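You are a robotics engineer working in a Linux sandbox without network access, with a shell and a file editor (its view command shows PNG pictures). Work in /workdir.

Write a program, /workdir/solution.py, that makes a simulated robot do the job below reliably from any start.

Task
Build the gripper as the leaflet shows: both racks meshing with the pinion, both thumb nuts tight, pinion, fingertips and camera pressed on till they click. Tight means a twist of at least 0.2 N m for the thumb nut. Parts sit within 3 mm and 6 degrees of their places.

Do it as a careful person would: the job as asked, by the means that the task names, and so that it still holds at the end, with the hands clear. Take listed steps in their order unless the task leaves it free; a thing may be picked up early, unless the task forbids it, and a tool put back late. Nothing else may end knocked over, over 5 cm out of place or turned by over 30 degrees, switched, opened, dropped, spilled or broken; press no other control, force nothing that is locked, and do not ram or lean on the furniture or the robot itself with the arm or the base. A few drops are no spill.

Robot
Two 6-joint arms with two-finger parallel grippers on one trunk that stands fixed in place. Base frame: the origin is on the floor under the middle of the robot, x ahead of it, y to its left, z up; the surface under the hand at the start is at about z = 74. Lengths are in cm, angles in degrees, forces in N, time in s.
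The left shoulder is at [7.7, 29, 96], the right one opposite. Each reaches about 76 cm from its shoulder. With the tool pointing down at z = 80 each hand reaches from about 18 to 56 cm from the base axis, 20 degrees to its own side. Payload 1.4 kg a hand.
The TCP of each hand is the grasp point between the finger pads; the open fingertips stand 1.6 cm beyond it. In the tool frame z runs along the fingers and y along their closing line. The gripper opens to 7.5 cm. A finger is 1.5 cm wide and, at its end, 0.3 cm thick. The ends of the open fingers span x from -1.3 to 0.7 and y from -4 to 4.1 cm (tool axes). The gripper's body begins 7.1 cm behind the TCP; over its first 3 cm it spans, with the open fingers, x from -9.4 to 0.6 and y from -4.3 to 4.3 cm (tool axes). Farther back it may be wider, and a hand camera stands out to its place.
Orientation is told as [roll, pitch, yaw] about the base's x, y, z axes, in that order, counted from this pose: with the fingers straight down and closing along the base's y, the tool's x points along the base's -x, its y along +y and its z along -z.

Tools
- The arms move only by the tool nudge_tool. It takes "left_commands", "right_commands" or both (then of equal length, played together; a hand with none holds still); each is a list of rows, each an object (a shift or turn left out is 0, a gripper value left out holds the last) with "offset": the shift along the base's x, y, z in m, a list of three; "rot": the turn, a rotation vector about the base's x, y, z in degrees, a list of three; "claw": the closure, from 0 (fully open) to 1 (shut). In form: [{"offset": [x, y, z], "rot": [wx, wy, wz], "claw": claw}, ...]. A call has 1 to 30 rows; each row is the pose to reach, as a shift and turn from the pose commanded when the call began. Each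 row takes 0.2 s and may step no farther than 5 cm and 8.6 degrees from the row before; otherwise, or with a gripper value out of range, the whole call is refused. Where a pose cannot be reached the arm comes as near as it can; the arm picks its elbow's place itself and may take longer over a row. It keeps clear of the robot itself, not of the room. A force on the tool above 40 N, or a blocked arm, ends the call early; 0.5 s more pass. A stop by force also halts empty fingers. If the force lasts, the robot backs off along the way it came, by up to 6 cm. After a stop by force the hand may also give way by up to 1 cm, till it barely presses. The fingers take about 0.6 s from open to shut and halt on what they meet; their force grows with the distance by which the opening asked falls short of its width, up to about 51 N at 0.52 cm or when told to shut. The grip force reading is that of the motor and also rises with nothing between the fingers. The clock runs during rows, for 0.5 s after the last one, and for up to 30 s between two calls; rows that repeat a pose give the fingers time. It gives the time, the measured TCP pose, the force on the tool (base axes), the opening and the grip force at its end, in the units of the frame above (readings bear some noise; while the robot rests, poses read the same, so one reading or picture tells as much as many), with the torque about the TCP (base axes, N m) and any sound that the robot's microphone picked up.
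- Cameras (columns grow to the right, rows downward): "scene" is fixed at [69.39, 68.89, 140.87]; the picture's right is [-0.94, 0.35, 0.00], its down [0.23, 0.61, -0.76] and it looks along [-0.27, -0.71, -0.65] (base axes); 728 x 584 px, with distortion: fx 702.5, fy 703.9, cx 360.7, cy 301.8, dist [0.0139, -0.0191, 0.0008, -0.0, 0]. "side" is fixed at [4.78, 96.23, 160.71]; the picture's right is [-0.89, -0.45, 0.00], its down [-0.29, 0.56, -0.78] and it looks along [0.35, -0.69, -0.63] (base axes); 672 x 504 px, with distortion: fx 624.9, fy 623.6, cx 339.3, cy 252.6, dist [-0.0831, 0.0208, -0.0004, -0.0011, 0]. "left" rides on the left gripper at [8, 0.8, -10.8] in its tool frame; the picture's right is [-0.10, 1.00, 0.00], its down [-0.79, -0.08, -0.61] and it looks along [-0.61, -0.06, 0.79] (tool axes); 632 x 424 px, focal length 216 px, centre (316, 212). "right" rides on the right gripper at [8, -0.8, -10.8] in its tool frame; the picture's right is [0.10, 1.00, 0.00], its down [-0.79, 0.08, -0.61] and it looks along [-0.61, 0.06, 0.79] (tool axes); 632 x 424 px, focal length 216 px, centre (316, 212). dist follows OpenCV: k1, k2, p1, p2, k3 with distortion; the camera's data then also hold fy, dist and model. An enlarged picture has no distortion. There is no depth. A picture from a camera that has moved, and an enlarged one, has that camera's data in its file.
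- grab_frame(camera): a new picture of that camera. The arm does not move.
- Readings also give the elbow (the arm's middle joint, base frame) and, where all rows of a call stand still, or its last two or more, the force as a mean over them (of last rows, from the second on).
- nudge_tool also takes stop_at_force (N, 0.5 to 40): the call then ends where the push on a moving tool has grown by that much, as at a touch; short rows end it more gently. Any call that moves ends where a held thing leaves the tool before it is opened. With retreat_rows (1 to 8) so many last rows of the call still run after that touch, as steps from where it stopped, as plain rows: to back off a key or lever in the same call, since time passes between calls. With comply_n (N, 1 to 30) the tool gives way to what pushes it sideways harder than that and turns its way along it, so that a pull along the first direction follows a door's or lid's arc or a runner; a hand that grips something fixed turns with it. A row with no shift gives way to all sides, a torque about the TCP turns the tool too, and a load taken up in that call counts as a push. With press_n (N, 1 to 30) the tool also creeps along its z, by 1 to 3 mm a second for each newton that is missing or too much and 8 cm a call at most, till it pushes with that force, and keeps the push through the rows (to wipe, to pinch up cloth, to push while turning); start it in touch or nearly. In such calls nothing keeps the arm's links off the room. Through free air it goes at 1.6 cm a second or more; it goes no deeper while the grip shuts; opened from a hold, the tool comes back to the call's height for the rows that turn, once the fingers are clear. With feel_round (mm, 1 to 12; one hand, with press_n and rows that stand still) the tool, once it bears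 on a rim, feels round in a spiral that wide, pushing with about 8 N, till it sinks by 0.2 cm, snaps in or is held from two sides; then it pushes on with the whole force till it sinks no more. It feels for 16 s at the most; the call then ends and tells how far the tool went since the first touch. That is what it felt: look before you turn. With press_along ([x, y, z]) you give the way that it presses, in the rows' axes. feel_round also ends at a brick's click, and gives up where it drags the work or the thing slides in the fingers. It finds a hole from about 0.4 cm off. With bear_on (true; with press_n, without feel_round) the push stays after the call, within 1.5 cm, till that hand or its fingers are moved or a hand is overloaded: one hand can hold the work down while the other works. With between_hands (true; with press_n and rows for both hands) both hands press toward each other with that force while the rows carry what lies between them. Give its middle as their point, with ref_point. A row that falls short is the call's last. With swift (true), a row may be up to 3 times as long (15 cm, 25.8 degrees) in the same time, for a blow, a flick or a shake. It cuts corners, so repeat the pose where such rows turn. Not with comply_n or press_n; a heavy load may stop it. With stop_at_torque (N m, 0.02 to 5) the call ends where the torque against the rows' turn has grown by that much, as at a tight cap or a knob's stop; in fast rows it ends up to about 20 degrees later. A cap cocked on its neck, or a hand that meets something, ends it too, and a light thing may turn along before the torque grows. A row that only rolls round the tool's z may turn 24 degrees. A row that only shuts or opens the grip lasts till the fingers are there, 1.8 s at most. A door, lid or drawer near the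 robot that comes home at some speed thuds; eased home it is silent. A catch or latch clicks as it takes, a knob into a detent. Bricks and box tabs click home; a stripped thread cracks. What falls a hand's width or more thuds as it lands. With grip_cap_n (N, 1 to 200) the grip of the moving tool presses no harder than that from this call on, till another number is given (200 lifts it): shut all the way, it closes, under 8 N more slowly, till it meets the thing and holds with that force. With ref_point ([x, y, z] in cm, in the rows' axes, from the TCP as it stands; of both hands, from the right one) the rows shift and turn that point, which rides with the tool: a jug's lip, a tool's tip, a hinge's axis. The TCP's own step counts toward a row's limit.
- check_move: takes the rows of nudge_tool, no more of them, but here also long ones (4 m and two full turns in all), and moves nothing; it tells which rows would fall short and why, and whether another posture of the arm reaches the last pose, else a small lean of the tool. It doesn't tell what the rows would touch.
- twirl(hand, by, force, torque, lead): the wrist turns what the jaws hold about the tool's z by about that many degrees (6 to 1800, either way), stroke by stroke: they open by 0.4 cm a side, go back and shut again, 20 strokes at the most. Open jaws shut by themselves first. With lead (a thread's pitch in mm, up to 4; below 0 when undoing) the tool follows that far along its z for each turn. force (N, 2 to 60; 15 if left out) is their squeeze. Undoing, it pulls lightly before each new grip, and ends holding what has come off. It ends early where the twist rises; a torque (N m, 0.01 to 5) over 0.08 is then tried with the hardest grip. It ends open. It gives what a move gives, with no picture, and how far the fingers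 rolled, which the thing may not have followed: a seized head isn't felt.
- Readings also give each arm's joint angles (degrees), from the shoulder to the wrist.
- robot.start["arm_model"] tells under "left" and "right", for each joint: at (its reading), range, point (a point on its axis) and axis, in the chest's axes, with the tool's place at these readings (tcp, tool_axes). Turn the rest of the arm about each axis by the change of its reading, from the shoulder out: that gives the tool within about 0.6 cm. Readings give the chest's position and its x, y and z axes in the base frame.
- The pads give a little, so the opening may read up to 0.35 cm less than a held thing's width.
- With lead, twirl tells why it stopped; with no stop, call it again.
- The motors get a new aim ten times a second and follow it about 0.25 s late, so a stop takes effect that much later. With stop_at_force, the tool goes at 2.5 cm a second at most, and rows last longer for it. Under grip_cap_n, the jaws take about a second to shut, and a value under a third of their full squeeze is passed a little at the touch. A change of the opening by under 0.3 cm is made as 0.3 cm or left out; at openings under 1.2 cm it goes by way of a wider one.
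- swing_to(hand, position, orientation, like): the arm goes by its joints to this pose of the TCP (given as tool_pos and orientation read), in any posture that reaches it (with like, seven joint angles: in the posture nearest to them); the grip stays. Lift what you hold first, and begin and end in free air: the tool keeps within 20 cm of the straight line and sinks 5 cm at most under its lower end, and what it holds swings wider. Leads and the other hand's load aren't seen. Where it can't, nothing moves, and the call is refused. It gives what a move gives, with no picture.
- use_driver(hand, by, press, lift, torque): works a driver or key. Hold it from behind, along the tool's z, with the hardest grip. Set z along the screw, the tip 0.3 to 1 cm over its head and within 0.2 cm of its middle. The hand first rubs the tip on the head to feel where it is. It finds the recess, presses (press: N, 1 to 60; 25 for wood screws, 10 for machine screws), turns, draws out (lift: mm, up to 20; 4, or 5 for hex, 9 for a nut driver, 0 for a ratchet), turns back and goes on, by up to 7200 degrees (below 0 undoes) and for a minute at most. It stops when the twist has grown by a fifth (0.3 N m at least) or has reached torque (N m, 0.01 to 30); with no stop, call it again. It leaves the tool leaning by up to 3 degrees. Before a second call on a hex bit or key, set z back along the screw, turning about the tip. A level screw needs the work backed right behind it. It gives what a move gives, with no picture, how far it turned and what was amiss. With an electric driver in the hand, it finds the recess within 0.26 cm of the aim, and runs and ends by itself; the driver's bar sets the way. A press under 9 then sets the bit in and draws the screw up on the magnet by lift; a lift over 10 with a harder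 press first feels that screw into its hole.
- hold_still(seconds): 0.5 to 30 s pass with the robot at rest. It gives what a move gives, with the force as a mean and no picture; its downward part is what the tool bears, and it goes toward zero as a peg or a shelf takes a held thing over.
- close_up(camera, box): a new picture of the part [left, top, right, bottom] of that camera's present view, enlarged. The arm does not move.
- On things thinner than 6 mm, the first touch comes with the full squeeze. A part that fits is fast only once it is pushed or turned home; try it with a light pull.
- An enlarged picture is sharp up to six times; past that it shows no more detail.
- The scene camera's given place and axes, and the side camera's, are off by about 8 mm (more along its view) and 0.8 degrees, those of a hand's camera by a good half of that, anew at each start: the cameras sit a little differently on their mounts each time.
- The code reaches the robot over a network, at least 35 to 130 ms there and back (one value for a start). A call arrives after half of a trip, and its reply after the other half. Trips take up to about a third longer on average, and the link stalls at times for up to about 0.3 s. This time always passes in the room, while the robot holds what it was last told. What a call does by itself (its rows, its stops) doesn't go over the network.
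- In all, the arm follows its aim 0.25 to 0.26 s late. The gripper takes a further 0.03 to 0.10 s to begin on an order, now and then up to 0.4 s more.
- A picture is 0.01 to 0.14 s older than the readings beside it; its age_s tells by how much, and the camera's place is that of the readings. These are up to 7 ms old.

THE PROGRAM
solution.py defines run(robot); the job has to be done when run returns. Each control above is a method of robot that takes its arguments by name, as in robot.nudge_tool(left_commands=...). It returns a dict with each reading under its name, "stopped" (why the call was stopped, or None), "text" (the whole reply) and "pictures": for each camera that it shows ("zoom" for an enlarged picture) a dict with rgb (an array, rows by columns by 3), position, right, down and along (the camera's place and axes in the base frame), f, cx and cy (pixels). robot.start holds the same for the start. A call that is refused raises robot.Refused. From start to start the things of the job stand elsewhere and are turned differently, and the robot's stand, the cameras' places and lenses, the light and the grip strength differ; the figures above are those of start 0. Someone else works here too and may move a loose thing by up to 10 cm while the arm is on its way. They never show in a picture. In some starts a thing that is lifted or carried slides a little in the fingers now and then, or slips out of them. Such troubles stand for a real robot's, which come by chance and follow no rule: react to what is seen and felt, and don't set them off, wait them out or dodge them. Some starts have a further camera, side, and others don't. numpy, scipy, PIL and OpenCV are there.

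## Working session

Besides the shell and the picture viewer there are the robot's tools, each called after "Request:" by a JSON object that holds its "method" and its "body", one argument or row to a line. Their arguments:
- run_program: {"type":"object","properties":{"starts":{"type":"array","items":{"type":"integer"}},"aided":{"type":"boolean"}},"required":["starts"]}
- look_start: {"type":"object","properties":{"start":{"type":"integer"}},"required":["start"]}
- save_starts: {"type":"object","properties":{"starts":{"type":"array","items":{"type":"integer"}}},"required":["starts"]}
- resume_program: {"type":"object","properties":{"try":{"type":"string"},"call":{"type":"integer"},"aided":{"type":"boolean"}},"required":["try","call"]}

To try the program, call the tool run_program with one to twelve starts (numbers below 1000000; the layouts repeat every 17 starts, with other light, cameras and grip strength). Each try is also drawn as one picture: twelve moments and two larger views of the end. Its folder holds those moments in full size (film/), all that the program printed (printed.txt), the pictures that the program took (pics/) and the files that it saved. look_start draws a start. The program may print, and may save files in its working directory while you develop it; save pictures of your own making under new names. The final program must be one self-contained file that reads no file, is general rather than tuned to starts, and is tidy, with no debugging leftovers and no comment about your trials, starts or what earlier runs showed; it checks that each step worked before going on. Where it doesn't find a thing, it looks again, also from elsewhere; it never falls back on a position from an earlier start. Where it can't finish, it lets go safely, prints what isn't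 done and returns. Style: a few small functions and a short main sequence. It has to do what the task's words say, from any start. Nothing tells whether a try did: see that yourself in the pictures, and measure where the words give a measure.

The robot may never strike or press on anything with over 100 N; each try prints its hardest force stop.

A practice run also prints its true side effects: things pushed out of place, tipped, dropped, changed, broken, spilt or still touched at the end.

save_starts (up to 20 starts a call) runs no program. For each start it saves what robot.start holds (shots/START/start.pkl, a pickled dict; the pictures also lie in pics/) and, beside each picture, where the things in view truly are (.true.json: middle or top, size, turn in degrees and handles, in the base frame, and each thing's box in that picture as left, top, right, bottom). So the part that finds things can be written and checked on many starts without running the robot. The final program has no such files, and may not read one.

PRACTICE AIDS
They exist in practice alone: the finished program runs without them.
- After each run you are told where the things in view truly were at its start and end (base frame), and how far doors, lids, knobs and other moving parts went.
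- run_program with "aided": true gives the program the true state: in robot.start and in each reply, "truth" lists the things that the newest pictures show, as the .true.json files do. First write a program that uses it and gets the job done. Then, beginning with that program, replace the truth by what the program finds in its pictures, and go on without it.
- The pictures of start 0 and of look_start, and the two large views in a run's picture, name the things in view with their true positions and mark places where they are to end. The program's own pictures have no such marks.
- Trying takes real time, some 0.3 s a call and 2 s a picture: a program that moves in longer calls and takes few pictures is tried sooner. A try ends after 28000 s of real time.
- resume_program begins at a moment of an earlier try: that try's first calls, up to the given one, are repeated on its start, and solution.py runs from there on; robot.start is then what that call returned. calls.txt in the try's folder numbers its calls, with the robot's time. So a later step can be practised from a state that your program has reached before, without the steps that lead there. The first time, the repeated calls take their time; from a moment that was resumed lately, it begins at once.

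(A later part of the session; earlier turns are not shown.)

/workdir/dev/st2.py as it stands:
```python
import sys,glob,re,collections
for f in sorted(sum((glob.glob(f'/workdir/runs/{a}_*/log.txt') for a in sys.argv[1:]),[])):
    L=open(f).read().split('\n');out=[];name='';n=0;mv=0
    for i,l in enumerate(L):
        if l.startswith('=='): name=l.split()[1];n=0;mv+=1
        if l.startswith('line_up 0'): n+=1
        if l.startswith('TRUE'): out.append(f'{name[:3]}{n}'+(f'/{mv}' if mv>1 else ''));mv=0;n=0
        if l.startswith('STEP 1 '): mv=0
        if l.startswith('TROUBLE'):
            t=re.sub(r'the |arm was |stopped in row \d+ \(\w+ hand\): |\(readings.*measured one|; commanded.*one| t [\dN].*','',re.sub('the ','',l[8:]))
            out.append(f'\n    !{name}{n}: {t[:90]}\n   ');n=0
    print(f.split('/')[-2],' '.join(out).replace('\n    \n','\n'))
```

Request:
{"method": "run_program", "body": {
  "starts": [90,91,92,93,94,95,96,97,98,99,100,101]
}}

```text
start 90: the program ran to its end; ended at 2102 s after 1561 calls; force stops 0; side effects: none; picture: runs/047_start90/film.png
truly, at the start (base frame, cm): gripper body middle [28.7, 16.3, 77.8], turned -86.0 degrees; servo middle [32.6, 47.7, 76.2], turned -83.0 degrees; ball bearing middle [38.1, 27.1, 75.5], turned -87.0 degrees; cover plate middle [56.8, -0.8, 75.7], turned -5.0 degrees; gear rack middle [46.9, 33.5, 76.4], turned 83.0 degrees; black spacer middle [45.8, 10.5, 75.1], turned 36.0 degrees; gripper finger middle [56.9, 9.7, 77.0], turned 92.0 degrees; gear rack middle [45.5, 19.7, 76.4], turned 113.0 degrees; black spacer middle [53.0, 42.5, 75.1], turned -85.0 degrees; gripper finger middle [56.1, -17.1, 77.0], turned -91.0 degrees; brass pinion middle [38.3,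 14.6, 74.9], turned -28.0 degrees; thumb nut middle [46.8, -21.6, 74.6], turned 170.0 degrees; rubber fingertip middle [48.3, -14.2, 74.7], turned -67.0 degrees; thumb nut middle [38.5, -4.9, 74.6], turned 93.0 degrees; rubber fingertip middle [45.2, -8.2, 74.7], turned -147.0 degrees; wrist camera middle [63.5, 30.7, 74.8], turned -96.0 degrees
truly, at the end (base frame, cm): gripper body middle [36.0, 6.1, 77.8], turned 20.0 degrees; servo middle [36.6, 7.4, 76.7], turned 20.0 degrees; ball bearing middle [35.6, 7.0, 79.7], turned -63.0 degrees; cover plate middle [35.6, 7.1, 79.8], turned 21.0 degrees; gear rack middle [34.6, 8.5, 79.1], turned 20.0 degrees; black spacer middle [40.5, 8.9, 78.3], turned 55.0 degrees; gripper finger middle [37.9, 7.1, 83.2], turned -158.0 degrees; gear rack middle [36.6, 5.6, 79.1], turned -159.0 degrees; black spacer middle [30.8, 5.2, 78.3], turned 42.0 degrees; gripper finger middle [33.2, 7.1, 83.2], turned 18.0 degrees; brass pinion middle [35.6, 7.0, 79.3], turned 110.0 degrees; thumb nut middle [30.8, 5.2, 80.8], turned 103.0 degrees; rubber fingertip middle [33.4, 6.3, 85.4], turned -161.0 degrees; thumb nut middle [40.6, 8.8, 80.8], turned 74.0 degrees; rubber fingertip middle [37.6, 7.9, 85.4], turned -158.0 degrees; wrist camera middle [37.1, 3.3, 77.4], turned 20.0 degrees
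built 15 calls 1561 t 2101.6

start 91: the program ran to its end; ended at 2295 s after 1578 calls; force stops 0; side effects: none; picture: runs/047_start91/film.png
truly, at the start (base frame, cm): gripper body middle [30.3, 6.5, 77.8], turned -85.0 degrees; servo middle [53.1, 33.3, 76.2], turned 71.0 degrees; ball bearing middle [38.5, 24.9, 75.5], turned -118.0 degrees; cover plate middle [44.7, -6.8, 75.7], turned 13.0 degrees; gear rack middle [47.5, 19.6, 76.4], turned -37.0 degrees; black spacer middle [50.6, 2.4, 75.1], turned 103.0 degrees; gripper finger middle [60.2, -19.5, 77.0], turned 18.0 degrees; gear rack middle [68.9, 34.1, 76.4], turned -20.0 degrees; black spacer middle [36.3, 16.3, 75.1], turned -167.0 degrees; gripper finger middle [60.6, -1.9, 77.0], turned -30.0 degrees; brass pinion middle [59.9, 17.9, 74.9], turned 100.0 degrees; thumb nut middle [37.4, -17.3, 74.6], turned -134.0 degrees; rubber fingertip middle [27.0, -12.4, 74.7], turned -116.0 degrees; thumb nut middle [64.0, 4.0, 74.6], turned -122.0 degrees; rubber fingertip middle [53.4, 6.5, 74.7], turned 9.0 degrees; wrist camera middle [44.3, 44.6, 74.8], turned 19.0 degrees
truly, at the end (base frame, cm): gripper body middle [37.1, 6.8, 77.8], turned 43.0 degrees; servo middle [37.1, 8.1, 76.7], turned 43.0 degrees; ball bearing middle [36.4, 7.5, 79.7], turned -75.0 degrees; cover plate middle [36.4, 7.5, 79.8], turned 43.0 degrees; gear rack middle [37.8, 6.5, 79.1], turned -137.0 degrees; black spacer middle [32.6, 4.0, 78.3], turned 105.0 degrees; gripper finger middle [34.1, 6.6, 83.2], turned 41.0 degrees; gear rack middle [34.9, 8.5, 79.1], turned 42.0 degrees; black spacer middle [40.2, 11.0, 78.3], turned -126.0 degrees; gripper finger middle [38.4, 8.3, 83.2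], turned -136.0 degrees; brass pinion middle [36.4, 7.5, 79.3], turned 64.0 degrees; thumb nut middle [32.6, 3.9, 80.8], turned -149.0 degrees; rubber fingertip middle [34.6, 6.0, 85.4], turned -138.0 degrees; thumb nut middle [40.3, 11.0, 80.8], turned 120.0 degrees; rubber fingertip middle [37.9, 9.0, 85.4], turned 44.0 degrees; wrist camera middle [39.1, 4.5, 77.4], turned 42.0 degrees
built 15 calls 1578 t 2295.2

start 92: the program ran to its end; ended at 2086 s after 1467 calls; force stops 0; side effects: none; picture: runs/047_start92/film.png
truly, at the start (base frame, cm): gripper body middle [39.0, 20.5, 77.8], turned 119.0 degrees; servo middle [28.2, 40.9, 76.2], turned 92.0 degrees; ball bearing middle [27.2, 31.7, 75.5], turned -65.0 degrees; cover plate middle [36.2, 6.9, 75.7], turned -2.0 degrees; gear rack middle [46.8, 39.0, 76.4], turned 62.0 degrees; black spacer middle [38.6, 45.3, 75.1], turned -174.0 degrees; gripper finger middle [54.9, 15.6, 77.0], turned -87.0 degrees; gear rack middle [56.4, 37.1, 76.4], turned -87.0 degrees; black spacer middle [49.8, 23.1, 75.1], turned -166.0 degrees; gripper finger middle [57.1, -8.0, 77.0], turned -55.0 degrees; brass pinion middle [40.1, 53.4, 74.9], turned 79.0 degrees; thumb nut middle [23.3, 23.2, 74.6], turned -121.0 degrees; rubber fingertip middle [39.9, -11.5, 74.7], turned -160.0 degrees; thumb nut middle [21.5, 18.0, 74.6], turned 17.0 degrees; rubber fingertip middle [31.5, -7.1, 74.7], turned -29.0 degrees; wrist camera middle [46.1, 31.9, 74.8], turned 101.0 degrees
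truly, at the end (base frame, cm): gripper body middle [36.8, 18.6, 77.8], turned 173.0 degrees; servo middle [35.7, 17.8, 76.7], turned 173.0 degrees; ball bearing middle [36.7, 17.7, 79.7], turned 119.0 degrees; cover plate middle [36.7, 17.7, 79.8], turned -8.0 degrees; gear rack middle [36.4, 19.5, 79.1], turned -7.0 degrees; black spacer middle [41.8, 17.0, 78.3], turned 179.0 degrees; gripper finger middle [34.5, 18.8, 83.2], turned -8.0 degrees; gear rack middle [36.8, 15.9, 79.1], turned 173.0 degrees; black spacer middle [31.5, 18.3, 78.3], turned 55.0 degrees; gripper finger middle [38.6, 16.6, 83.2], turned 173.0 degrees; brass pinion middle [36.7, 17.7, 79.3], turned -7.0 degrees; thumb nut middle [31.5, 18.4, 80.8], turned 1.0 degrees; rubber fingertip middle [38.7, 17.4, 85.4], turned -8.0 degrees; thumb nut middle [41.9, 17.0, 80.8], turned 69.0 degrees; rubber fingertip middle [34.4, 18.0, 85.4], turned 172.0 degrees; wrist camera middle [37.2, 21.6, 77.4], turned -9.0 degrees
built 15 calls 1467 t 2086.1

start 93: the program ran to its end; ended at 2450 s after 1862 calls; force stops 0; side effects: none; picture: runs/047_start93/film.png
truly, at the start (base frame, cm): gripper body middle [37.3, 6.3, 77.8], turned 4.0 degrees; servo middle [27.2, 42.0, 76.2], turned -148.0 degrees; ball bearing middle [36.4, 27.1, 75.5], turned -89.0 degrees; cover plate middle [34.9, -5.3, 75.7], turned -28.0 degrees; gear rack middle [44.6, 34.1, 76.4], turned 119.0 degrees; black spacer middle [43.9, 28.3, 75.1], turned 85.0 degrees; gripper finger middle [49.1, 19.6, 77.0], turned 173.0 degrees; gear rack middle [30.6, 17.2, 76.4], turned -115.0 degrees; black spacer middle [59.5, 41.2, 75.1], turned 173.0 degrees; gripper finger middle [31.1, -16.3, 77.0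], turned -160.0 degrees; brass pinion middle [44.2, 20.6, 74.9], turned -44.0 degrees; thumb nut middle [49.9, -26.1, 74.6], turned 84.0 degrees; rubber fingertip middle [34.8, -27.2, 74.7], turned -103.0 degrees; thumb nut middle [53.1, -8.0, 74.6], turned 50.0 degrees; rubber fingertip middle [47.8, -13.4, 74.7], turned 111.0 degrees; wrist camera middle [38.6, 17.4, 74.8], turned 110.0 degrees
truly, at the end (base frame, cm): gripper body middle [37.3, 7.3, 77.8], turned 7.0 degrees; servo middle [38.2, 8.4, 76.7], turned 7.0 degrees; ball bearing middle [37.2, 8.3, 79.7], turned -86.0 degrees; cover plate middle [37.1, 8.3, 79.8], turned 8.0 degrees; gear rack middle [36.6, 10.0, 79.1], turned 8.0 degrees; black spacer middle [42.3, 8.9, 78.3], turned 89.0 degrees; gripper finger middle [39.5, 7.8, 83.2], turned -172.0 degrees; gear rack middle [37.8, 6.7, 79.1], turned -172.0 degrees; black spacer middle [32.0, 7.6, 78.3], turned -43.0 degrees; gripper finger middle [35.0, 8.9, 83.2], turned 8.0 degrees; brass pinion middle [37.2, 8.3, 79.3], turned -38.0 degrees; thumb nut middle [32.0, 7.6, 80.8], turned 3.0 degrees; rubber fingertip middle [35.1, 8.1, 85.4], turned -172.0 degrees; thumb nut middle [42.3, 8.9, 80.8], turned 59.0 degrees; rubber fingertip middle [39.3, 8.7, 85.4], turned -173.0 degrees; wrist camera middle [37.7, 4.3, 77.4], turned -172.0 degrees
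built 15 calls 1862 t 2449.8

start 94: the program ran to its end; ended at 2513 s after 1606 calls; force stops 0; side effects: none; picture: runs/047_start94/film.png
truly, at the start (base frame, cm): gripper body middle [45.5, 14.4, 77.8], turned -66.0 degrees; servo middle [55.7, 9.8, 76.2], turned 82.0 degrees; ball bearing middle [28.3, 25.4, 75.5], turned -97.0 degrees; cover plate middle [50.8, -3.9, 75.7], turned 11.0 degrees; gear rack middle [59.8, 44.0, 76.4], turned -14.0 degrees; black spacer middle [49.9, 40.7, 75.1], turned 94.0 degrees; gripper finger middle [52.8, -12.9, 77.0], turned -50.0 degrees; gear rack middle [34.8, 43.3, 76.4], turned -109.0 degrees; black spacer middle [43.6, 25.1, 75.1], turned 40.0 degrees; gripper finger middle [63.6, 8.4, 77.0], turned 155.0 degrees; brass pinion middle [29.9, 37.5, 74.9], turned 115.0 degrees; thumb nut middle [39.2, -21.8, 74.6], turned 129.0 degrees; rubber fingertip middle [34.2, 29.1, 74.7], turned -159.0 degrees; thumb nut middle [35.7, 22.8, 74.6], turned -27.0 degrees; rubber fingertip middle [32.9, 1.7, 74.7], turned -91.0 degrees; wrist camera middle [49.4, 36.1, 74.8], turned 179.0 degrees
truly, at the end (base frame, cm): gripper body middle [37.1, 12.8, 77.8], turned 178.0 degrees; servo middle [36.0, 11.9, 76.7], turned 178.0 degrees; ball bearing middle [37.1, 11.8, 79.7], turned 100.0 degrees; cover plate middle [37.1, 11.9, 79.8], turned -2.0 degrees; gear rack middle [37.4, 10.1, 79.1], turned 179.0 degrees; black spacer middle [42.2, 11.7, 78.3], turned -155.0 degrees; gripper finger middle [39.2, 11.0, 83.2], turned 179.0 degrees; gear rack middle [36.6, 13.6, 79.1], turned -2.0 degrees; black spacer middle [31.9, 12.0, 78.3], turned 21.0 degrees; gripper finger middle [34.7, 12.9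, 83.2], turned -3.0 degrees; brass pinion middle [37.0, 11.8, 79.3], turned 66.0 degrees; thumb nut middle [42.3, 11.7, 80.8], turned 131.0 degrees; rubber fingertip middle [39.2, 11.8, 85.4], turned 179.0 degrees; thumb nut middle [31.9, 12.0, 80.8], turned -85.0 degrees; rubber fingertip middle [34.7, 12.0, 85.4], turned -2.0 degrees; wrist camera middle [37.2, 15.8, 77.4], turned -2.0 degrees
built 15 calls 1606 t 2513.3

start 95: the program ran to its end; ended at 2369 s after 1668 calls; force stops 0; side effects: none; picture: runs/047_start95/film.png
truly, at the start (base frame, cm): gripper body middle [32.2, 25.4, 77.8], turned -71.0 degrees; servo middle [50.3, 50.8, 76.2], turned -139.0 degrees; ball bearing middle [22.8, 31.1, 75.5], turned -110.0 degrees; cover plate middle [40.3, 3.6, 75.7], turned 6.0 degrees; gear rack middle [28.6, 49.4, 76.4], turned 83.0 degrees; black spacer middle [24.1, 57.7, 75.1], turned -144.0 degrees; gripper finger middle [57.6, 2.6, 77.0], turned -30.0 degrees; gear rack middle [48.4, 31.2, 76.4], turned 40.0 degrees; black spacer middle [17.6, 16.0, 75.1], turned -112.0 degrees; gripper finger middle [29.5, 4.5, 77.0], turned 173.0 degrees; brass pinion middle [22.4, 11.6, 74.9], turned 79.0 degrees; thumb nut middle [38.7, 14.8, 74.6], turned 175.0 degrees; rubber fingertip middle [20.3, -1.3, 74.7], turned 109.0 degrees; thumb nut middle [55.1, -2.6, 74.6], turned 112.0 degrees; rubber fingertip middle [24.5, -4.1, 74.7], turned -149.0 degrees; wrist camera middle [46.1, 41.3, 74.8], turned 98.0 degrees
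truly, at the end (base frame, cm): gripper body middle [33.5, -8.4, 77.8], turned -170.0 degrees; servo middle [32.7, -9.5, 76.7], turned -170.0 degrees; ball bearing middle [33.7, -9.3, 79.7], turned -149.0 degrees; cover plate middle [33.7, -9.3, 79.8], turned 10.0 degrees; gear rack middle [34.3, -10.9, 79.1], turned -170.0 degrees; gripper finger middle [35.9, -9.8, 83.2], turned -169.0 degrees; gear rack middle [32.9, -7.7, 79.1], turned 10.0 degrees; black spacer middle [28.6, -10.2, 78.3], turned -23.0 degrees; gripper finger middle [31.2, -8.8, 83.2], turned 9.0 degrees; brass pinion middle [33.7, -9.3, 79.3], turned -80.0 degrees; thumb nut middle [38.8, -8.4, 80.8], turned -68.0 degrees; rubber fingertip middle [35.7, -9.0, 85.4], turned -169.0 degrees; thumb nut middle [28.6, -10.2, 80.8], turned 95.0 degrees; rubber fingertip middle [31.4, -9.7, 85.4], turned 9.0 degrees; wrist camera middle [33.0, -5.4, 77.4], turned 10.0 degrees; bearing stand middle [22.8, 31.1, 74.8], turned 70.0 degrees
built 15 calls 1668 t 2368.8

start 96: the program ran to its end; ended at 2574 s after 1761 calls; force stops 0; side effects: none; picture: runs/047_start96/film.png
truly, at the start (base frame, cm): gripper body middle [60.9, 4.2, 77.8], turned 1.0 degrees; servo middle [67.4, -5.6, 76.2], turned -29.0 degrees; ball bearing middle [50.0, 13.0, 75.5], turned -61.0 degrees; cover plate middle [52.6, -15.1, 75.7], turned 35.0 degrees; gear rack middle [35.8, 13.9, 76.4], turned 40.0 degrees; black spacer middle [50.0, 17.9, 75.1], turned 148.0 degrees; gripper finger middle [40.7, -35.9, 77.0], turned -144.0 degrees; gear rack middle [52.0, 30.3, 76.4], turned 16.0 degrees; black spacer middle [36.7, 26.6, 75.1], turned 67.0 degrees; gripper finger middle [67.4,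 -24.3, 77.0], turned -116.0 degrees; brass pinion middle [45.4, 7.3, 74.9], turned 170.0 degrees; thumb nut middle [62.9, -41.4, 74.6], turned 105.0 degrees; rubber fingertip middle [45.0, -28.4, 74.7], turned -149.0 degrees; thumb nut middle [32.3, -15.3, 74.6], turned 88.0 degrees; rubber fingertip middle [48.3, 2.4, 74.7], turned -108.0 degrees; wrist camera middle [40.4, -9.9, 74.8], turned -3.0 degrees
truly, at the end (base frame, cm): gripper body middle [35.3, -22.9, 77.8], turned -144.0 degrees; servo middle [35.0, -24.3, 76.7], turned -144.0 degrees; ball bearing middle [35.8, -23.7, 79.7], turned 154.0 degrees; cover plate middle [35.8, -23.6, 79.8], turned 35.0 degrees; gear rack middle [34.4, -22.6, 79.1], turned 36.0 degrees; black spacer middle [31.6, -26.7, 78.3], turned 35.0 degrees; gripper finger middle [33.4, -24.3, 83.2], turned 35.0 degrees; gear rack middle [37.1, -24.9, 79.1], turned -144.0 degrees; black spacer middle [40.0, -20.7, 78.3], turned 103.0 degrees; gripper finger middle [38.0, -23.2, 83.2], turned -144.0 degrees; brass pinion middle [35.8, -23.7, 79.3], turned 81.0 degrees; thumb nut middle [40.0, -20.6, 80.8], turned -132.0 degrees; rubber fingertip middle [33.9, -25.0, 85.4], turned -144.0 degrees; thumb nut middle [31.6, -26.7, 80.8], turned -34.0 degrees; rubber fingertip middle [37.5, -22.5, 85.4], turned -146.0 degrees; wrist camera middle [33.5, -20.5, 77.4], turned 34.0 degrees
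built 15 calls 1761 t 2574.1

start 97: the program ran to its end; ended at 2297 s after 1558 calls; force stops 0; side effects: none; picture: runs/047_start97/film.png
truly, at the start (base frame, cm): gripper body middle [47.0, 14.3, 77.8], turned -103.0 degrees; servo middle [50.1, 3.0, 76.2], turned 3.0 degrees; ball bearing middle [51.3, 26.4, 75.5], turned -129.0 degrees; cover plate middle [43.2, -4.7, 75.7], turned 15.0 degrees; gear rack middle [63.5, 27.2, 76.4], turned -146.0 degrees; black spacer middle [45.6, 26.7, 75.1], turned -96.0 degrees; gripper finger middle [60.4, -16.2, 77.0], turned -115.0 degrees; gear rack middle [52.6, 41.1, 76.4], turned 88.0 degrees; black spacer middle [64.2, 38.0, 75.1], turned -102.0 degrees; gripper finger middle [57.0, 9.1, 77.0], turned 75.0 degrees; brass pinion middle [34.8, 35.4, 74.9], turned -8.0 degrees; thumb nut middle [54.3, -4.8, 74.6], turned -159.0 degrees; rubber fingertip middle [29.7, -14.6, 74.7], turned 62.0 degrees; thumb nut middle [38.1, 19.7, 74.6], turned -83.0 degrees; rubber fingertip middle [61.9, -24.5, 74.7], turned -132.0 degrees; wrist camera middle [29.1, 16.7, 74.8], turned 65.0 degrees
truly, at the end (base frame, cm): gripper body middle [46.2, 14.5, 77.8], turned -99.0 degrees; servo middle [46.9, 13.3, 76.7], turned -99.0 degrees; cover plate middle [47.1, 14.3, 79.8], turned -99.0 degrees; gear rack middle [45.3, 14.2, 79.1], turned 81.0 degrees; gripper finger middle [48.3, 16.3, 83.2], turned -99.0 degrees; gear rack middle [48.9, 14.4, 79.1], turned -99.0 degrees; black spacer middle [48.0, 19.5, 78.3], turned -168.0 degrees; gripper finger middle [45.8, 12.3, 83.2], turned 81.0 degrees; brass pinion middle [47.1, 14.3, 79.3], turned -9.0 degrees; thumb nut middle [48.0, 19.5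, 80.8], turned -145.0 degrees; rubber fingertip middle [46.6, 12.2, 85.4], turned -99.0 degrees; thumb nut middle [46.3, 9.2, 80.8], turned 153.0 degrees; rubber fingertip middle [47.4, 16.4, 85.4], turned 80.0 degrees; wrist camera middle [43.3, 15.0, 77.4], turned 80.0 degrees
built 15 calls 1558 t 2296.5

start 98: the program ran to its end; ended at 1518 s after 954 calls; force stops 8, the hardest at 61 N; side effects: grip nut1 is still touched; picture: runs/047_start98/film.png
truly, at the start (base frame, cm): gripper body middle [53.5, 33.5, 77.8], turned 110.0 degrees; servo middle [25.5, 25.1, 76.2], turned 70.0 degrees; ball bearing middle [39.8, 21.7, 75.5], turned -77.0 degrees; cover plate middle [47.8, -6.3, 75.7], turned -31.0 degrees; gear rack middle [46.3, 15.4, 76.4], turned -87.0 degrees; black spacer middle [27.5, 40.2, 75.1], turned 74.0 degrees; gripper finger middle [44.5, -21.6, 77.0], turned -172.0 degrees; gear rack middle [31.3, 29.6, 76.4], turned -94.0 degrees; black spacer middle [34.8, 16.1, 75.1], turned -83.0 degrees; gripper finger middle [36.5, -27.0, 77.0], turned 78.0 degrees; brass pinion middle [48.5, 3.6, 74.9], turned 6.0 degrees; thumb nut middle [31.4, 3.9, 74.6], turned -174.0 degrees; rubber fingertip middle [29.2, -23.2, 74.7], turned 151.0 degrees; thumb nut middle [36.1, 8.0, 74.6], turned 99.0 degrees; rubber fingertip middle [25.6, -9.1, 74.7], turned -152.0 degrees; wrist camera middle [22.0, 4.2, 74.8], turned 40.0 degrees
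truly, at the end (base frame, cm): gripper body middle [36.0, -15.2, 77.8], turned 6.0 degrees; servo middle [36.8, -14.1, 76.7], turned 6.0 degrees; ball bearing middle [35.8, -14.3, 79.7], turned -79.0 degrees; cover plate middle [35.8, -14.3, 79.8], turned 6.0 degrees; gear rack middle [36.5, -16.0, 79.1], turned -174.0 degrees; black spacer middle [30.7, -14.8, 78.3], turned 107.0 degrees; gripper finger middle [44.5, -21.6, 77.0], turned -172.0 degrees; gear rack middle [35.2, -12.6, 79.1], turned 6.0 degrees; black spacer middle [41.0, -13.7, 78.3], turned 117.0 degrees; gripper finger middle [36.5, -27.0, 77.0], turned 78.0 degrees; brass pinion middle [35.8, -14.2, 79.3], turned -17.0 degrees; thumb nut middle [41.1, -13.7, 80.8], turned 173.0 degrees; rubber fingertip middle [29.2, -23.2, 74.7], turned 151.0 degrees; thumb nut middle [31.3, 20.2, 81.2], turned -56.0 degrees; rubber fingertip middle [25.6, -9.1, 74.7], turned -152.0 degrees; wrist camera middle [22.0, 4.2, 74.8], turned 40.0 degrees
Not done, since the left arm was stopped: stopped in row 5 (left hand): the force on the tool passed its limit at 52 N (the readings are from after the stop) (hand on the robot's body); the commanded pose is now the measured one: nut, finger, finger, tip, tip, camera
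built 9 calls 954 t 1518.4

start 99: the program ran to its end; ended at 2253 s after 1573 calls; force stops 0; side effects: none; picture: runs/047_start99/film.png
truly, at the start (base frame, cm): gripper body middle [49.6, 21.1, 77.8], turned -97.0 degrees; servo middle [62.0, 17.7, 76.2], turned 172.0 degrees; ball bearing middle [33.5, 28.4, 75.5], turned -87.0 degrees; cover plate middle [48.7, 8.9, 75.7], turned -1.0 degrees; gear rack middle [58.5, 39.6, 76.4], turned -168.0 degrees; black spacer middle [47.3, 52.2, 75.1], turned 34.0 degrees; gripper finger middle [67.8, -8.8, 77.0], turned 169.0 degrees; gear rack middle [36.3, 43.5, 76.4], turned 22.0 degrees; black spacer middle [36.5, 34.2, 75.1], turned 104.0 degrees; gripper finger middle [55.8, -2.8, 77.0], turned -23.0 degrees; brass pinion middle [41.3, 23.5, 74.9], turned -145.0 degrees; thumb nut middle [32.2, 15.4, 74.6], turned -11.0 degrees; rubber fingertip middle [62.9, 1.7, 74.7], turned -107.0 degrees; thumb nut middle [59.7, 27.3, 74.6], turned -57.0 degrees; rubber fingertip middle [43.6, -15.6, 74.7], turned -32.0 degrees; wrist camera middle [43.1, 47.9, 74.8], turned 57.0 degrees
truly, at the end (base frame, cm): gripper body middle [38.3, -0.7, 77.8], turned 137.0 degrees; servo middle [36.9, -0.8, 76.7], turned 138.0 degrees; ball bearing middle [37.6, -1.5, 79.7], turned 126.0 degrees; cover plate middle [37.6, -1.4, 79.8], turned -43.0 degrees; gear rack middle [36.8, -3.1, 79.1], turned 137.0 degrees; black spacer middle [41.4, -5.0, 78.3], turned 153.0 degrees; gripper finger middle [38.7, -3.7, 83.2], turned 135.0 degrees; gear rack middle [38.5, 0.1, 79.1], turned -43.0 degrees; black spacer middle [33.8, 2.1, 78.3], turned -39.0 degrees; gripper finger middle [36.5, 0.7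, 83.2], turned -43.0 degrees; brass pinion middle [37.6, -1.5, 79.3], turned 161.0 degrees; thumb nut middle [33.8, 2.1, 80.8], turned -172.0 degrees; rubber fingertip middle [39.3, -3.1, 85.4], turned -45.0 degrees; thumb nut middle [41.5, -4.9, 80.8], turned -133.0 degrees; rubber fingertip middle [35.9, 0.0, 85.4], turned -42.0 degrees; wrist camera middle [40.3, 1.5, 77.4], turned -41.0 degrees
built 15 calls 1573 t 2252.9

start 100: the program ran to its end; ended at 2507 s after 1794 calls; force stops 1, the hardest at 40 N; side effects: none; picture: runs/047_start100/film.png
truly, at the start (base frame, cm): gripper body middle [56.9, 15.0, 77.8], turned 0.0 degrees; servo middle [59.2, 23.8, 76.2], turned -37.0 degrees; ball bearing middle [37.8, 31.1, 75.5], turned -107.0 degrees; cover plate middle [62.1, 3.3, 75.7], turned 14.0 degrees; gear rack middle [34.4, 25.1, 76.4], turned -172.0 degrees; black spacer middle [66.2, 30.3, 75.1], turned -98.0 degrees; gripper finger middle [57.5, -21.2, 77.0], turned 57.0 degrees; gear rack middle [47.8, 25.5, 76.4], turned 27.0 degrees; black spacer middle [35.7, 36.2, 75.1], turned -138.0 degrees; gripper finger middle [56.2, -8.3, 77.0], turned 98.0 degrees; brass pinion middle [32.8, 6.3, 74.9], turned 44.0 degrees; thumb nut middle [38.4, 13.3, 74.6], turned 24.0 degrees; rubber fingertip middle [43.1, 0.6, 74.7], turned 102.0 degrees; thumb nut middle [48.2, -9.7, 74.6], turned 166.0 degrees; rubber fingertip middle [49.7, -18.2, 74.7], turned 95.0 degrees; wrist camera middle [44.1, 36.3, 74.8], turned 74.0 degrees
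truly, at the end (base frame, cm): gripper body middle [35.1, -10.6, 77.8], turned 37.0 degrees; servo middle [35.3, -9.3, 76.7], turned 37.0 degrees; ball bearing middle [34.5, -9.9, 79.7], turned -56.0 degrees; cover plate middle [34.5, -9.8, 79.8], turned 37.0 degrees; gear rack middle [35.9, -11.0, 79.1], turned -143.0 degrees; black spacer middle [30.3, -12.9, 78.3], turned -123.0 degrees; gripper finger middle [32.2, -10.5, 83.2], turned 38.0 degrees; gear rack middle [33.1, -8.7, 79.1], turned 37.0 degrees; black spacer middle [38.7, -6.7, 78.3], turned -89.0 degrees; gripper finger middle [36.7, -9.2, 83.2], turned -143.0 degrees; brass pinion middle [34.5, -9.9, 79.3], turned 127.0 degrees; thumb nut middle [30.4, -12.9, 80.8], turned -41.0 degrees; rubber fingertip middle [36.2, -8.6, 85.4], turned 36.0 degrees; thumb nut middle [38.7, -6.7, 80.8], turned 178.0 degrees; rubber fingertip middle [32.7, -11.2, 85.4], turned 38.0 degrees; wrist camera middle [36.9, -13.0, 77.4], turned -143.0 degrees
built 15 calls 1794 t 2507.1

start 101: the program ran to its end; ended at 2203 s after 1533 calls; force stops 0; side effects: none; picture: runs/047_start101/film.png
truly, at the start (base frame, cm): gripper body middle [39.9, 4.9, 77.8], turned 7.0 degrees; servo middle [52.8, 12.7, 76.2], turned -10.0 degrees; ball bearing middle [21.1, 10.5, 75.5], turned -73.0 degrees; cover plate middle [43.7, -9.4, 75.7], turned -13.0 degrees; gear rack middle [32.0, 29.3, 76.4], turned -52.0 degrees; black spacer middle [48.8, 27.5, 75.1], turned 114.0 degrees; gripper finger middle [37.1, -39.5, 77.0], turned 16.0 degrees; gear rack middle [41.5, 15.8, 76.4], turned -122.0 degrees; black spacer middle [58.3, 35.4, 75.1], turned 132.0 degrees; gripper finger middle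 [27.6, -4.8, 77.0], turned 115.0 degrees; brass pinion middle [53.2, 6.2, 74.9], turned -73.0 degrees; thumb nut middle [21.5, 16.2, 74.6], turned -28.0 degrees; rubber fingertip middle [28.9, 14.7, 74.7], turned 94.0 degrees; thumb nut middle [34.1, 13.4, 74.6], turned 71.0 degrees; rubber fingertip middle [48.1, -30.7, 74.7], turned 129.0 degrees; wrist camera middle [42.0, 23.7, 74.8], turned -105.0 degrees
truly, at the end (base frame, cm): gripper body middle [34.2, 6.1, 77.8], turned 37.0 degrees; servo middle [34.4, 7.4, 76.7], turned 37.0 degrees; ball bearing middle [33.6, 6.8, 79.7], turned -128.0 degrees; cover plate middle [33.6, 6.8, 79.8], turned 37.0 degrees; gear rack middle [32.2, 7.9, 79.1], turned 36.0 degrees; black spacer middle [37.8, 10.0, 78.3], turned 152.0 degrees; gripper finger middle [31.2, 6.2, 83.2], turned 36.0 degrees; gear rack middle [34.9, 5.6, 79.1], turned -143.0 degrees; black spacer middle [29.5, 3.7, 78.3], turned -128.0 degrees; gripper finger middle [35.8, 7.4, 83.2], turned -143.0 degrees; brass pinion middle [33.6, 6.8, 79.3], turned 81.0 degrees; thumb nut middle [29.5, 3.7, 80.8], turned 95.0 degrees; rubber fingertip middle [35.3, 8.1, 85.4], turned 37.0 degrees; thumb nut middle [37.8, 9.9, 80.8], turned 2.0 degrees; rubber fingertip middle [31.7, 5.5, 85.4], turned -144.0 degrees; wrist camera middle [36.0, 3.7, 77.4], turned -142.0 degrees
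built 15 calls 1533 t 2202.7
```

```bash
cd /workdir && cp -r src src_047 && rm -rf dev047 && cp -r devx dev047; python3 dev/st2.py 047 | cut -c1-200; grep -n "stopped" runs/047_start100/log.txt | cut -c1-250; grep -c "" runs/047_start98/log.txt; tail -75 runs/047_start98/log.txt | cut -c1-260
```

```text
047_start100 
    !servo0: left stopped: held thing left tool call 126
    !servo0: right stopped: held thing left tool call 178
    ser1/6 pin1 bea1 
    !rack3: left stopped: force on tool passed its limit at 40 N  call 497
    rac1/2 rac1 spa1 spa1/2 cov1 nut1 nut1 fin1 fin1 tip1/3 
    !tip0: tip is not where it was call 1594
    tip1/4 cam1/2
047_start101 ser1 pin1 bea1 rac1 rac1 spa1 spa1 cov1 nut1 nut1 fin1 fin1 tip1/3 
    !tip0: tip is not where it was call 1334
    tip1/5 cam1/2
047_start90 ser1 pin1 bea1 rac1 rac1 spa1 spa1 cov1 nut1 nut1 fin1/2 fin1 tip3/3 tip1/2 cam1/2
047_start91 ser1 
    !pinion0: pinion is not where it was call 166
    pin1/2 bea1 rac1 rac1/2 spa1 spa1 cov1 nut1/2 nut1 fin1/2 fin1 tip1/3 tip1/3 cam1/2
047_start92 ser1 pin1 bea1 rac1 rac1 spa1 spa1 cov1 nut1 nut1 fin1 fin1/2 tip1/3 tip1/3 cam1/2
047_start93 ser1/2 pin1 bea1 rac1 rac1 spa1 spa1 cov1 nut1/2 nut1 fin1 fin1 tip1/3 tip1/2 
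    !camera7: camera does not go home call 1787
    cam1/4
047_start94 ser1/2 pin1 bea1 rac1/2 rac1/2 
    !spacer0: spacer is not where it was call 469
    spa1/2 spa1 cov1 nut1 nut1/2 fin1/2 fin1/2 
    !tip0: right stopped: out of reach call 1338
    tip1/4 tip1/2 cam1/2
047_start95 ser1 pin1 bea1 rac1 rac1 
    !spacer0: spacer is not where it was call 418
    spa1/2 spa1 cov1 nut1 nut1 fin1 fin1/2 tip1/3 tip1/3 cam3/3
047_start96 ser1/2 pin1 bea1/2 rac1 rac1/2 spa1/2 spa1/2 cov1 nut1 nut1 fin1 fin1/2 tip1/3 tip1/2 cam1/2
047_start97 ser1 pin1 bea1 rac1 rac2 spa1 spa1 cov1 nut1 nut1/2 fin1 fin1/2 tip1/3 tip1/2 cam1/2
047_start98 ser1/2 pin1 bea1/2 rac1/2 rac1/2 spa1 spa1 cov1 nut1 
    !nut0: right stopped: held thing left tool call 875
    !nut0: nut is not in hand call 899
    !nut0: left stopped: out of reach call 930
    !nut0: left stopped: force on tool passed its limit at 47 N  call 933
    !nut0: left stopped: force on tool passed its limit at 46 N  call 936
    !nut0: left stopped: force on tool passed its limit at 47 N  call 939
    !nut0: left stopped: force on tool passed its limit at 51 N  call 942
    !nut0: left stopped: force on tool passed its limit at 54 N  call 945
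    !nut0: left stopped: force on tool passed its limit at 52 N  call 948
    !nut0: left stopped: force on tool passed its limit at 52 N  call 951
   
047_start99 ser1 pin1 bea1 rac1 rac1 spa1 spa1 cov1 nut1 nut1 fin1 fin1/2 tip1/3 tip1/3 cam1/3
52:#125 stopped: stopped in row 6 (left hand): the held thing left the tool; the commanded pose is now the measured one heard: None
53:TROUBLE the left arm was stopped: stopped in row 6 (left hand): the held thing left the tool; the commanded pose is now the measured one call 126 t 276.5
73:#177 stopped: stopped in row 8 (right hand): the held thing left the tool; the commanded pose is now the measured one heard: None
74:TROUBLE the right arm was stopped: stopped in row 8 (right hand): the held thing left the tool; the commanded pose is now the measured one call 178 t 377.3
166:#324 stopped: None heard: snap
335:#496 stopped: stopped in row 1 (left hand): the force on the tool passed its limit at 40 N (the readings are from after the stop); the commanded pose is now the measured one heard: None
336:TROUBLE the left arm was stopped: stopped in row 1 (left hand): the force on the tool passed its limit at 40 N (the readings are from after the stop); the commanded pose is now the measured one call 497 t 784.5
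875:#1585 stopped: None heard: snap
987:#1716 stopped: None heard: snap
1037:#1782 stopped: None heard: snap
496
side 0.79 [1.7 0.8 1.3 -0.9 0.2 0.2]
held 1 0.69 0.69 [-0.0 -0.0 0.1 0.1 -0.0 0.0] gap -0.14
line_up 2 beside 0.04 tilt 0.9 gap 0.61
body 0.85 [-0.2 -0.3 0.3 -0.1 -0.0 -0.1]
side 0.8 [1.8 0.9 0.9 -0.9 0.3 0.2]
held 1 0.73 0.73 [0.1 0.0 -0.1 -0.1 0.1 -0.0] gap -0.14
sink [-0.7 -0.1 1.1 -0.5 1.5 0.1]
body 0.81 [0.5 -0.4 -0.1 -0.1 -0.1 -0.0]
side 0.78 [1.6 0.8 0.6 -0.8 0.4 0.3]
refit nut 2 0.7 [0.3 -0.2 -0.1 -1.1 -0.0 -5.1]
refit nut 1 0.68 [-0.3 -0.1 0.6 -0.7 0.8 -2.1]
TRUE call 638 t 1013.6
body 0.79 [0.2 0.3 -0.3 -0.3 0.5 0.1]
body 0.8 [-0.0 0.5 -0.1 -0.1 -0.0 0.1]
stroke [0.08 0.13 0.11 0.1  0.07 0.11] usual 0.12 gap 2.32 [4.5, 0.9, 16.7] call 654 t 1047.0
body 0.77 [-1.2 0.5 -0.0 0.1 0.3 0.1]
stroke [0.09 0.09 0.09 0.09 0.08 0.1 ] usual 0.11 gap 2.32 [2.5, 0.6, 16.8] call 671 t 1071.0
body 0.77 [-0.5 0.3 0.1 0.1 -0.2 0.4]
stroke [0.11 0.12 0.14 0.12 0.09 0.09] usual 0.09 gap 2.32 [2.0, -0.4, 17.3] call 684 t 1088.8
body 0.71 [-0.7 0.5 0.2 -0.1 0.2 0.3]
stroke [0.1  0.14 0.12 0.12 0.09 0.05] usual 0.1 gap 2.36 [3.3, 0.1, 16.7] call 701 t 1112.6
body 0.75 [-1.1 -0.0 -0.1 0.1 -0.1 0.3]
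stroke [0.09 0.08 0.07 0.11 0.09 0.11] usual 0.1 gap 2.36 [3.1, 1.3, 16.4] call 718 t 1136.2
body 0.69 [-0.5 0.6 0.3 -0.0 0.1 0.6]
stroke [0.09 0.11 0.06 0.14 0.08 0.1 ] usual 0.1 gap 2.36 [3.7, 1.2, 17.2] call 735 t 1160.2
body 0.75 [-0.8 0.7 -0.3 0.1 -0.2 0.1]
stroke [0.11 0.1  0.11 0.12 0.11 0.08] usual 0.1 gap 2.36 [3.4, 0.4, 16.9] call 751 t 1182.4
body 0.73 [-0.8 0.2 0.3 -0.2 0.2 0.6]
stroke [0.14 0.14 0.09 0.11 0.06 0.1 ] usual 0.1 gap 2.36 [3.1, 1.0, 16.5] call 768 t 1206.4
body 0.7 [-0.6 0.8 -0.3 0.3 -0.2 0.5]
stroke [0.12 0.14 0.14 0.09 0.1  0.07] usual 0.1 gap 2.32 [3.2, 1.3, 17.3] call 785 t 1230.4
body 0.68 [-0.4 0.1 0.4 -0.2 0.2 0.5]
stroke [0.1  0.11 0.14 0.12 0.09 0.06] usual 0.1 gap 2.32 [3.0, 1.3, 16.7] call 800 t 1251.4
body 0.68 [-0.9 0.6 -0.1 0.3 -0.3 0.1]
stroke [0.1  0.13 0.08 0.1  0.11 0.06] usual 0.1 gap 2.36 [3.3, 0.4, 16.9] call 817 t 1275.0
body 0.65 [-0.7 0.3 0.0 -0.2 0.3 0.6]
stroke [0.11 0.11 0.09 0.1  0.11 0.1  0.08 0.11 0.1  0.08 0.1  0.09] usual 0.1 gap 2.36 [3.7, 0.9, 16.2] call 840 t 1302.4
body 0.69 [-0.6 0.8 -0.1 0.2 -0.2 0.5]
stroke [0.11 0.14 0.23 0.4 ] usual 0.1 gap 2.36 [-1.5, -0.6, 15.1] call 855 t 1321.5
body 0.71 [-1.0 0.0 -0.0 -0.2 -0.1 0.1]
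STEP 10 call 860 t 1328.8 cpu 115
== nut right 1 w 2.5 at [37.  7. 75.] lean -1 -1
pick 0.67 7.4 [-1.9 1.8 2.1 0.1 -0.1 0.0]
pick 0.64 7.15 [-1.1 0.5 -0.5 0.1 -0.0 0.0]
settled [1.8 1.9 0.7 0.1 -0.3 0.0]
held 0 0.66 0.66 [-0.8 -0.1 0.5 0.4 0.0 0.0] gap -0.14
#874 stopped: stopped in row 6 (right hand): the held thing left the tool; the commanded pose is now the measured one heard: None
TROUBLE the right arm was stopped: stopped in row 6 (right hand): the held thing left the tool; the commanded pose is now the measured one call 875 t 1353.1
identify [32.5 16.1 74.8] 2.85 [('nut', 6.0), ('nut', 6.0)]
== nut left 3 w 2.5 at [32. 16. 75.] lean 49 -40
pick 0.74 8.29 [0.6 -1.1 -2.9 -0.1 0.1 0.7]
pick 0.7 6.4 [-0.4 -0.6 -0.5 -0.2 0.2 0.8]
settled [-1.1 -1.3 0.2 -0.1 0.4 -0.2]
TROUBLE the nut is not in the hand call 899 t 1417.3
identify [32.6 15.3 74.8] 2.9 [('nut', 5.3), ('nut', 5.3)]
== nut left 3 w 2.5 at [33. 15. 75.] lean 49 -40
pick 0.68 7.7 [-2.0 -1.1 -5.8 -0.1 -0.3 -1.0]
pick 0.65 5.27 [0.4 0.7 -0.7 0.0 -0.1 -1.8]
settled [3.6 -7.3 -2.2 -2.1 0.1 0.0]
TROUBLE the left arm was stopped: out of reach call 930 t 1492.8
#932 stopped: stopped in row 6 (left hand): the force on the tool passed its limit at 47 N (the readings are from after the stop) (hand on the robot's body); the commanded pose is now the measured one heard: None
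TROUBLE the left arm was stopped: stopped in row 6 (left hand): the force on the tool passed its limit at 47 N (the readings are from after the stop) (hand on the robot's body); the commanded pose is now the measured one call 933 t 1496.2
#935 stopped: stopped in row 5 (left hand): the force on the tool passed its limit at 46 N (the readings are from after the stop) (hand on the robot's body); the commanded pose is now the measured one heard: None
TROUBLE the left arm was stopped: stopped in row 5 (left hand): the force on the tool passed its limit at 46 N (the readings are from after the stop) (hand on the robot's body); the commanded pose is now the measured one call 936 t 1499.4
#938 stopped: stopped in row 5 (left hand): the force on the tool passed its limit at 47 N (the readings are from after the stop) (hand on the robot's body); the commanded pose is now the measured one heard: None
TROUBLE the left arm was stopped: stopped in row 5 (left hand): the force on the tool passed its limit at 47 N (the readings are from after the stop) (hand on the robot's body); the commanded pose is now the measured one call 939 t 1502.6
#941 stopped: stopped in row 5 (left hand): the force on the tool passed its limit at 51 N (the readings are from after the stop) (hand on the robot's body); the commanded pose is now the measured one heard: None
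TROUBLE the left arm was stopped: stopped in row 5 (left hand): the force on the tool passed its limit at 51 N (the readings are from after the stop) (hand on the robot's body); the commanded pose is now the measured one call 942 t 1505.8
#944 stopped: stopped in row 5 (left hand): the force on the tool passed its limit at 54 N (the readings are from after the stop) (hand on the robot's body); the commanded pose is now the measured one heard: None
TROUBLE the left arm was stopped: stopped in row 5 (left hand): the force on the tool passed its limit at 54 N (the readings are from after the stop) (hand on the robot's body); the commanded pose is now the measured one call 945 t 1509.1
#947 stopped: stopped in row 5 (left hand): the force on the tool passed its limit at 52 N (the readings are from after the stop) (hand on the robot's body); the commanded pose is now the measured one heard: None
TROUBLE the left arm was stopped: stopped in row 5 (left hand): the force on the tool passed its limit at 52 N (the readings are from after the stop) (hand on the robot's body); the commanded pose is now the measured one call 948 t 1512.2
#950 stopped: stopped in row 5 (left hand): the force on the tool passed its limit at 52 N (the readings are from after the stop) (hand on the robot's body); the commanded pose is now the measured one heard: None
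TROUBLE the left arm was stopped: stopped in row 5 (left hand): the force on the tool passed its limit at 52 N (the readings are from after the stop) (hand on the robot's body); the commanded pose is now the measured one call 951 t 1515.3
#953 stopped: stopped in row 5 (left hand): the force on the tool passed its limit at 61 N (the readings are from after the stop) (hand on the robot's body); the commanded pose is now the measured one heard: None
```

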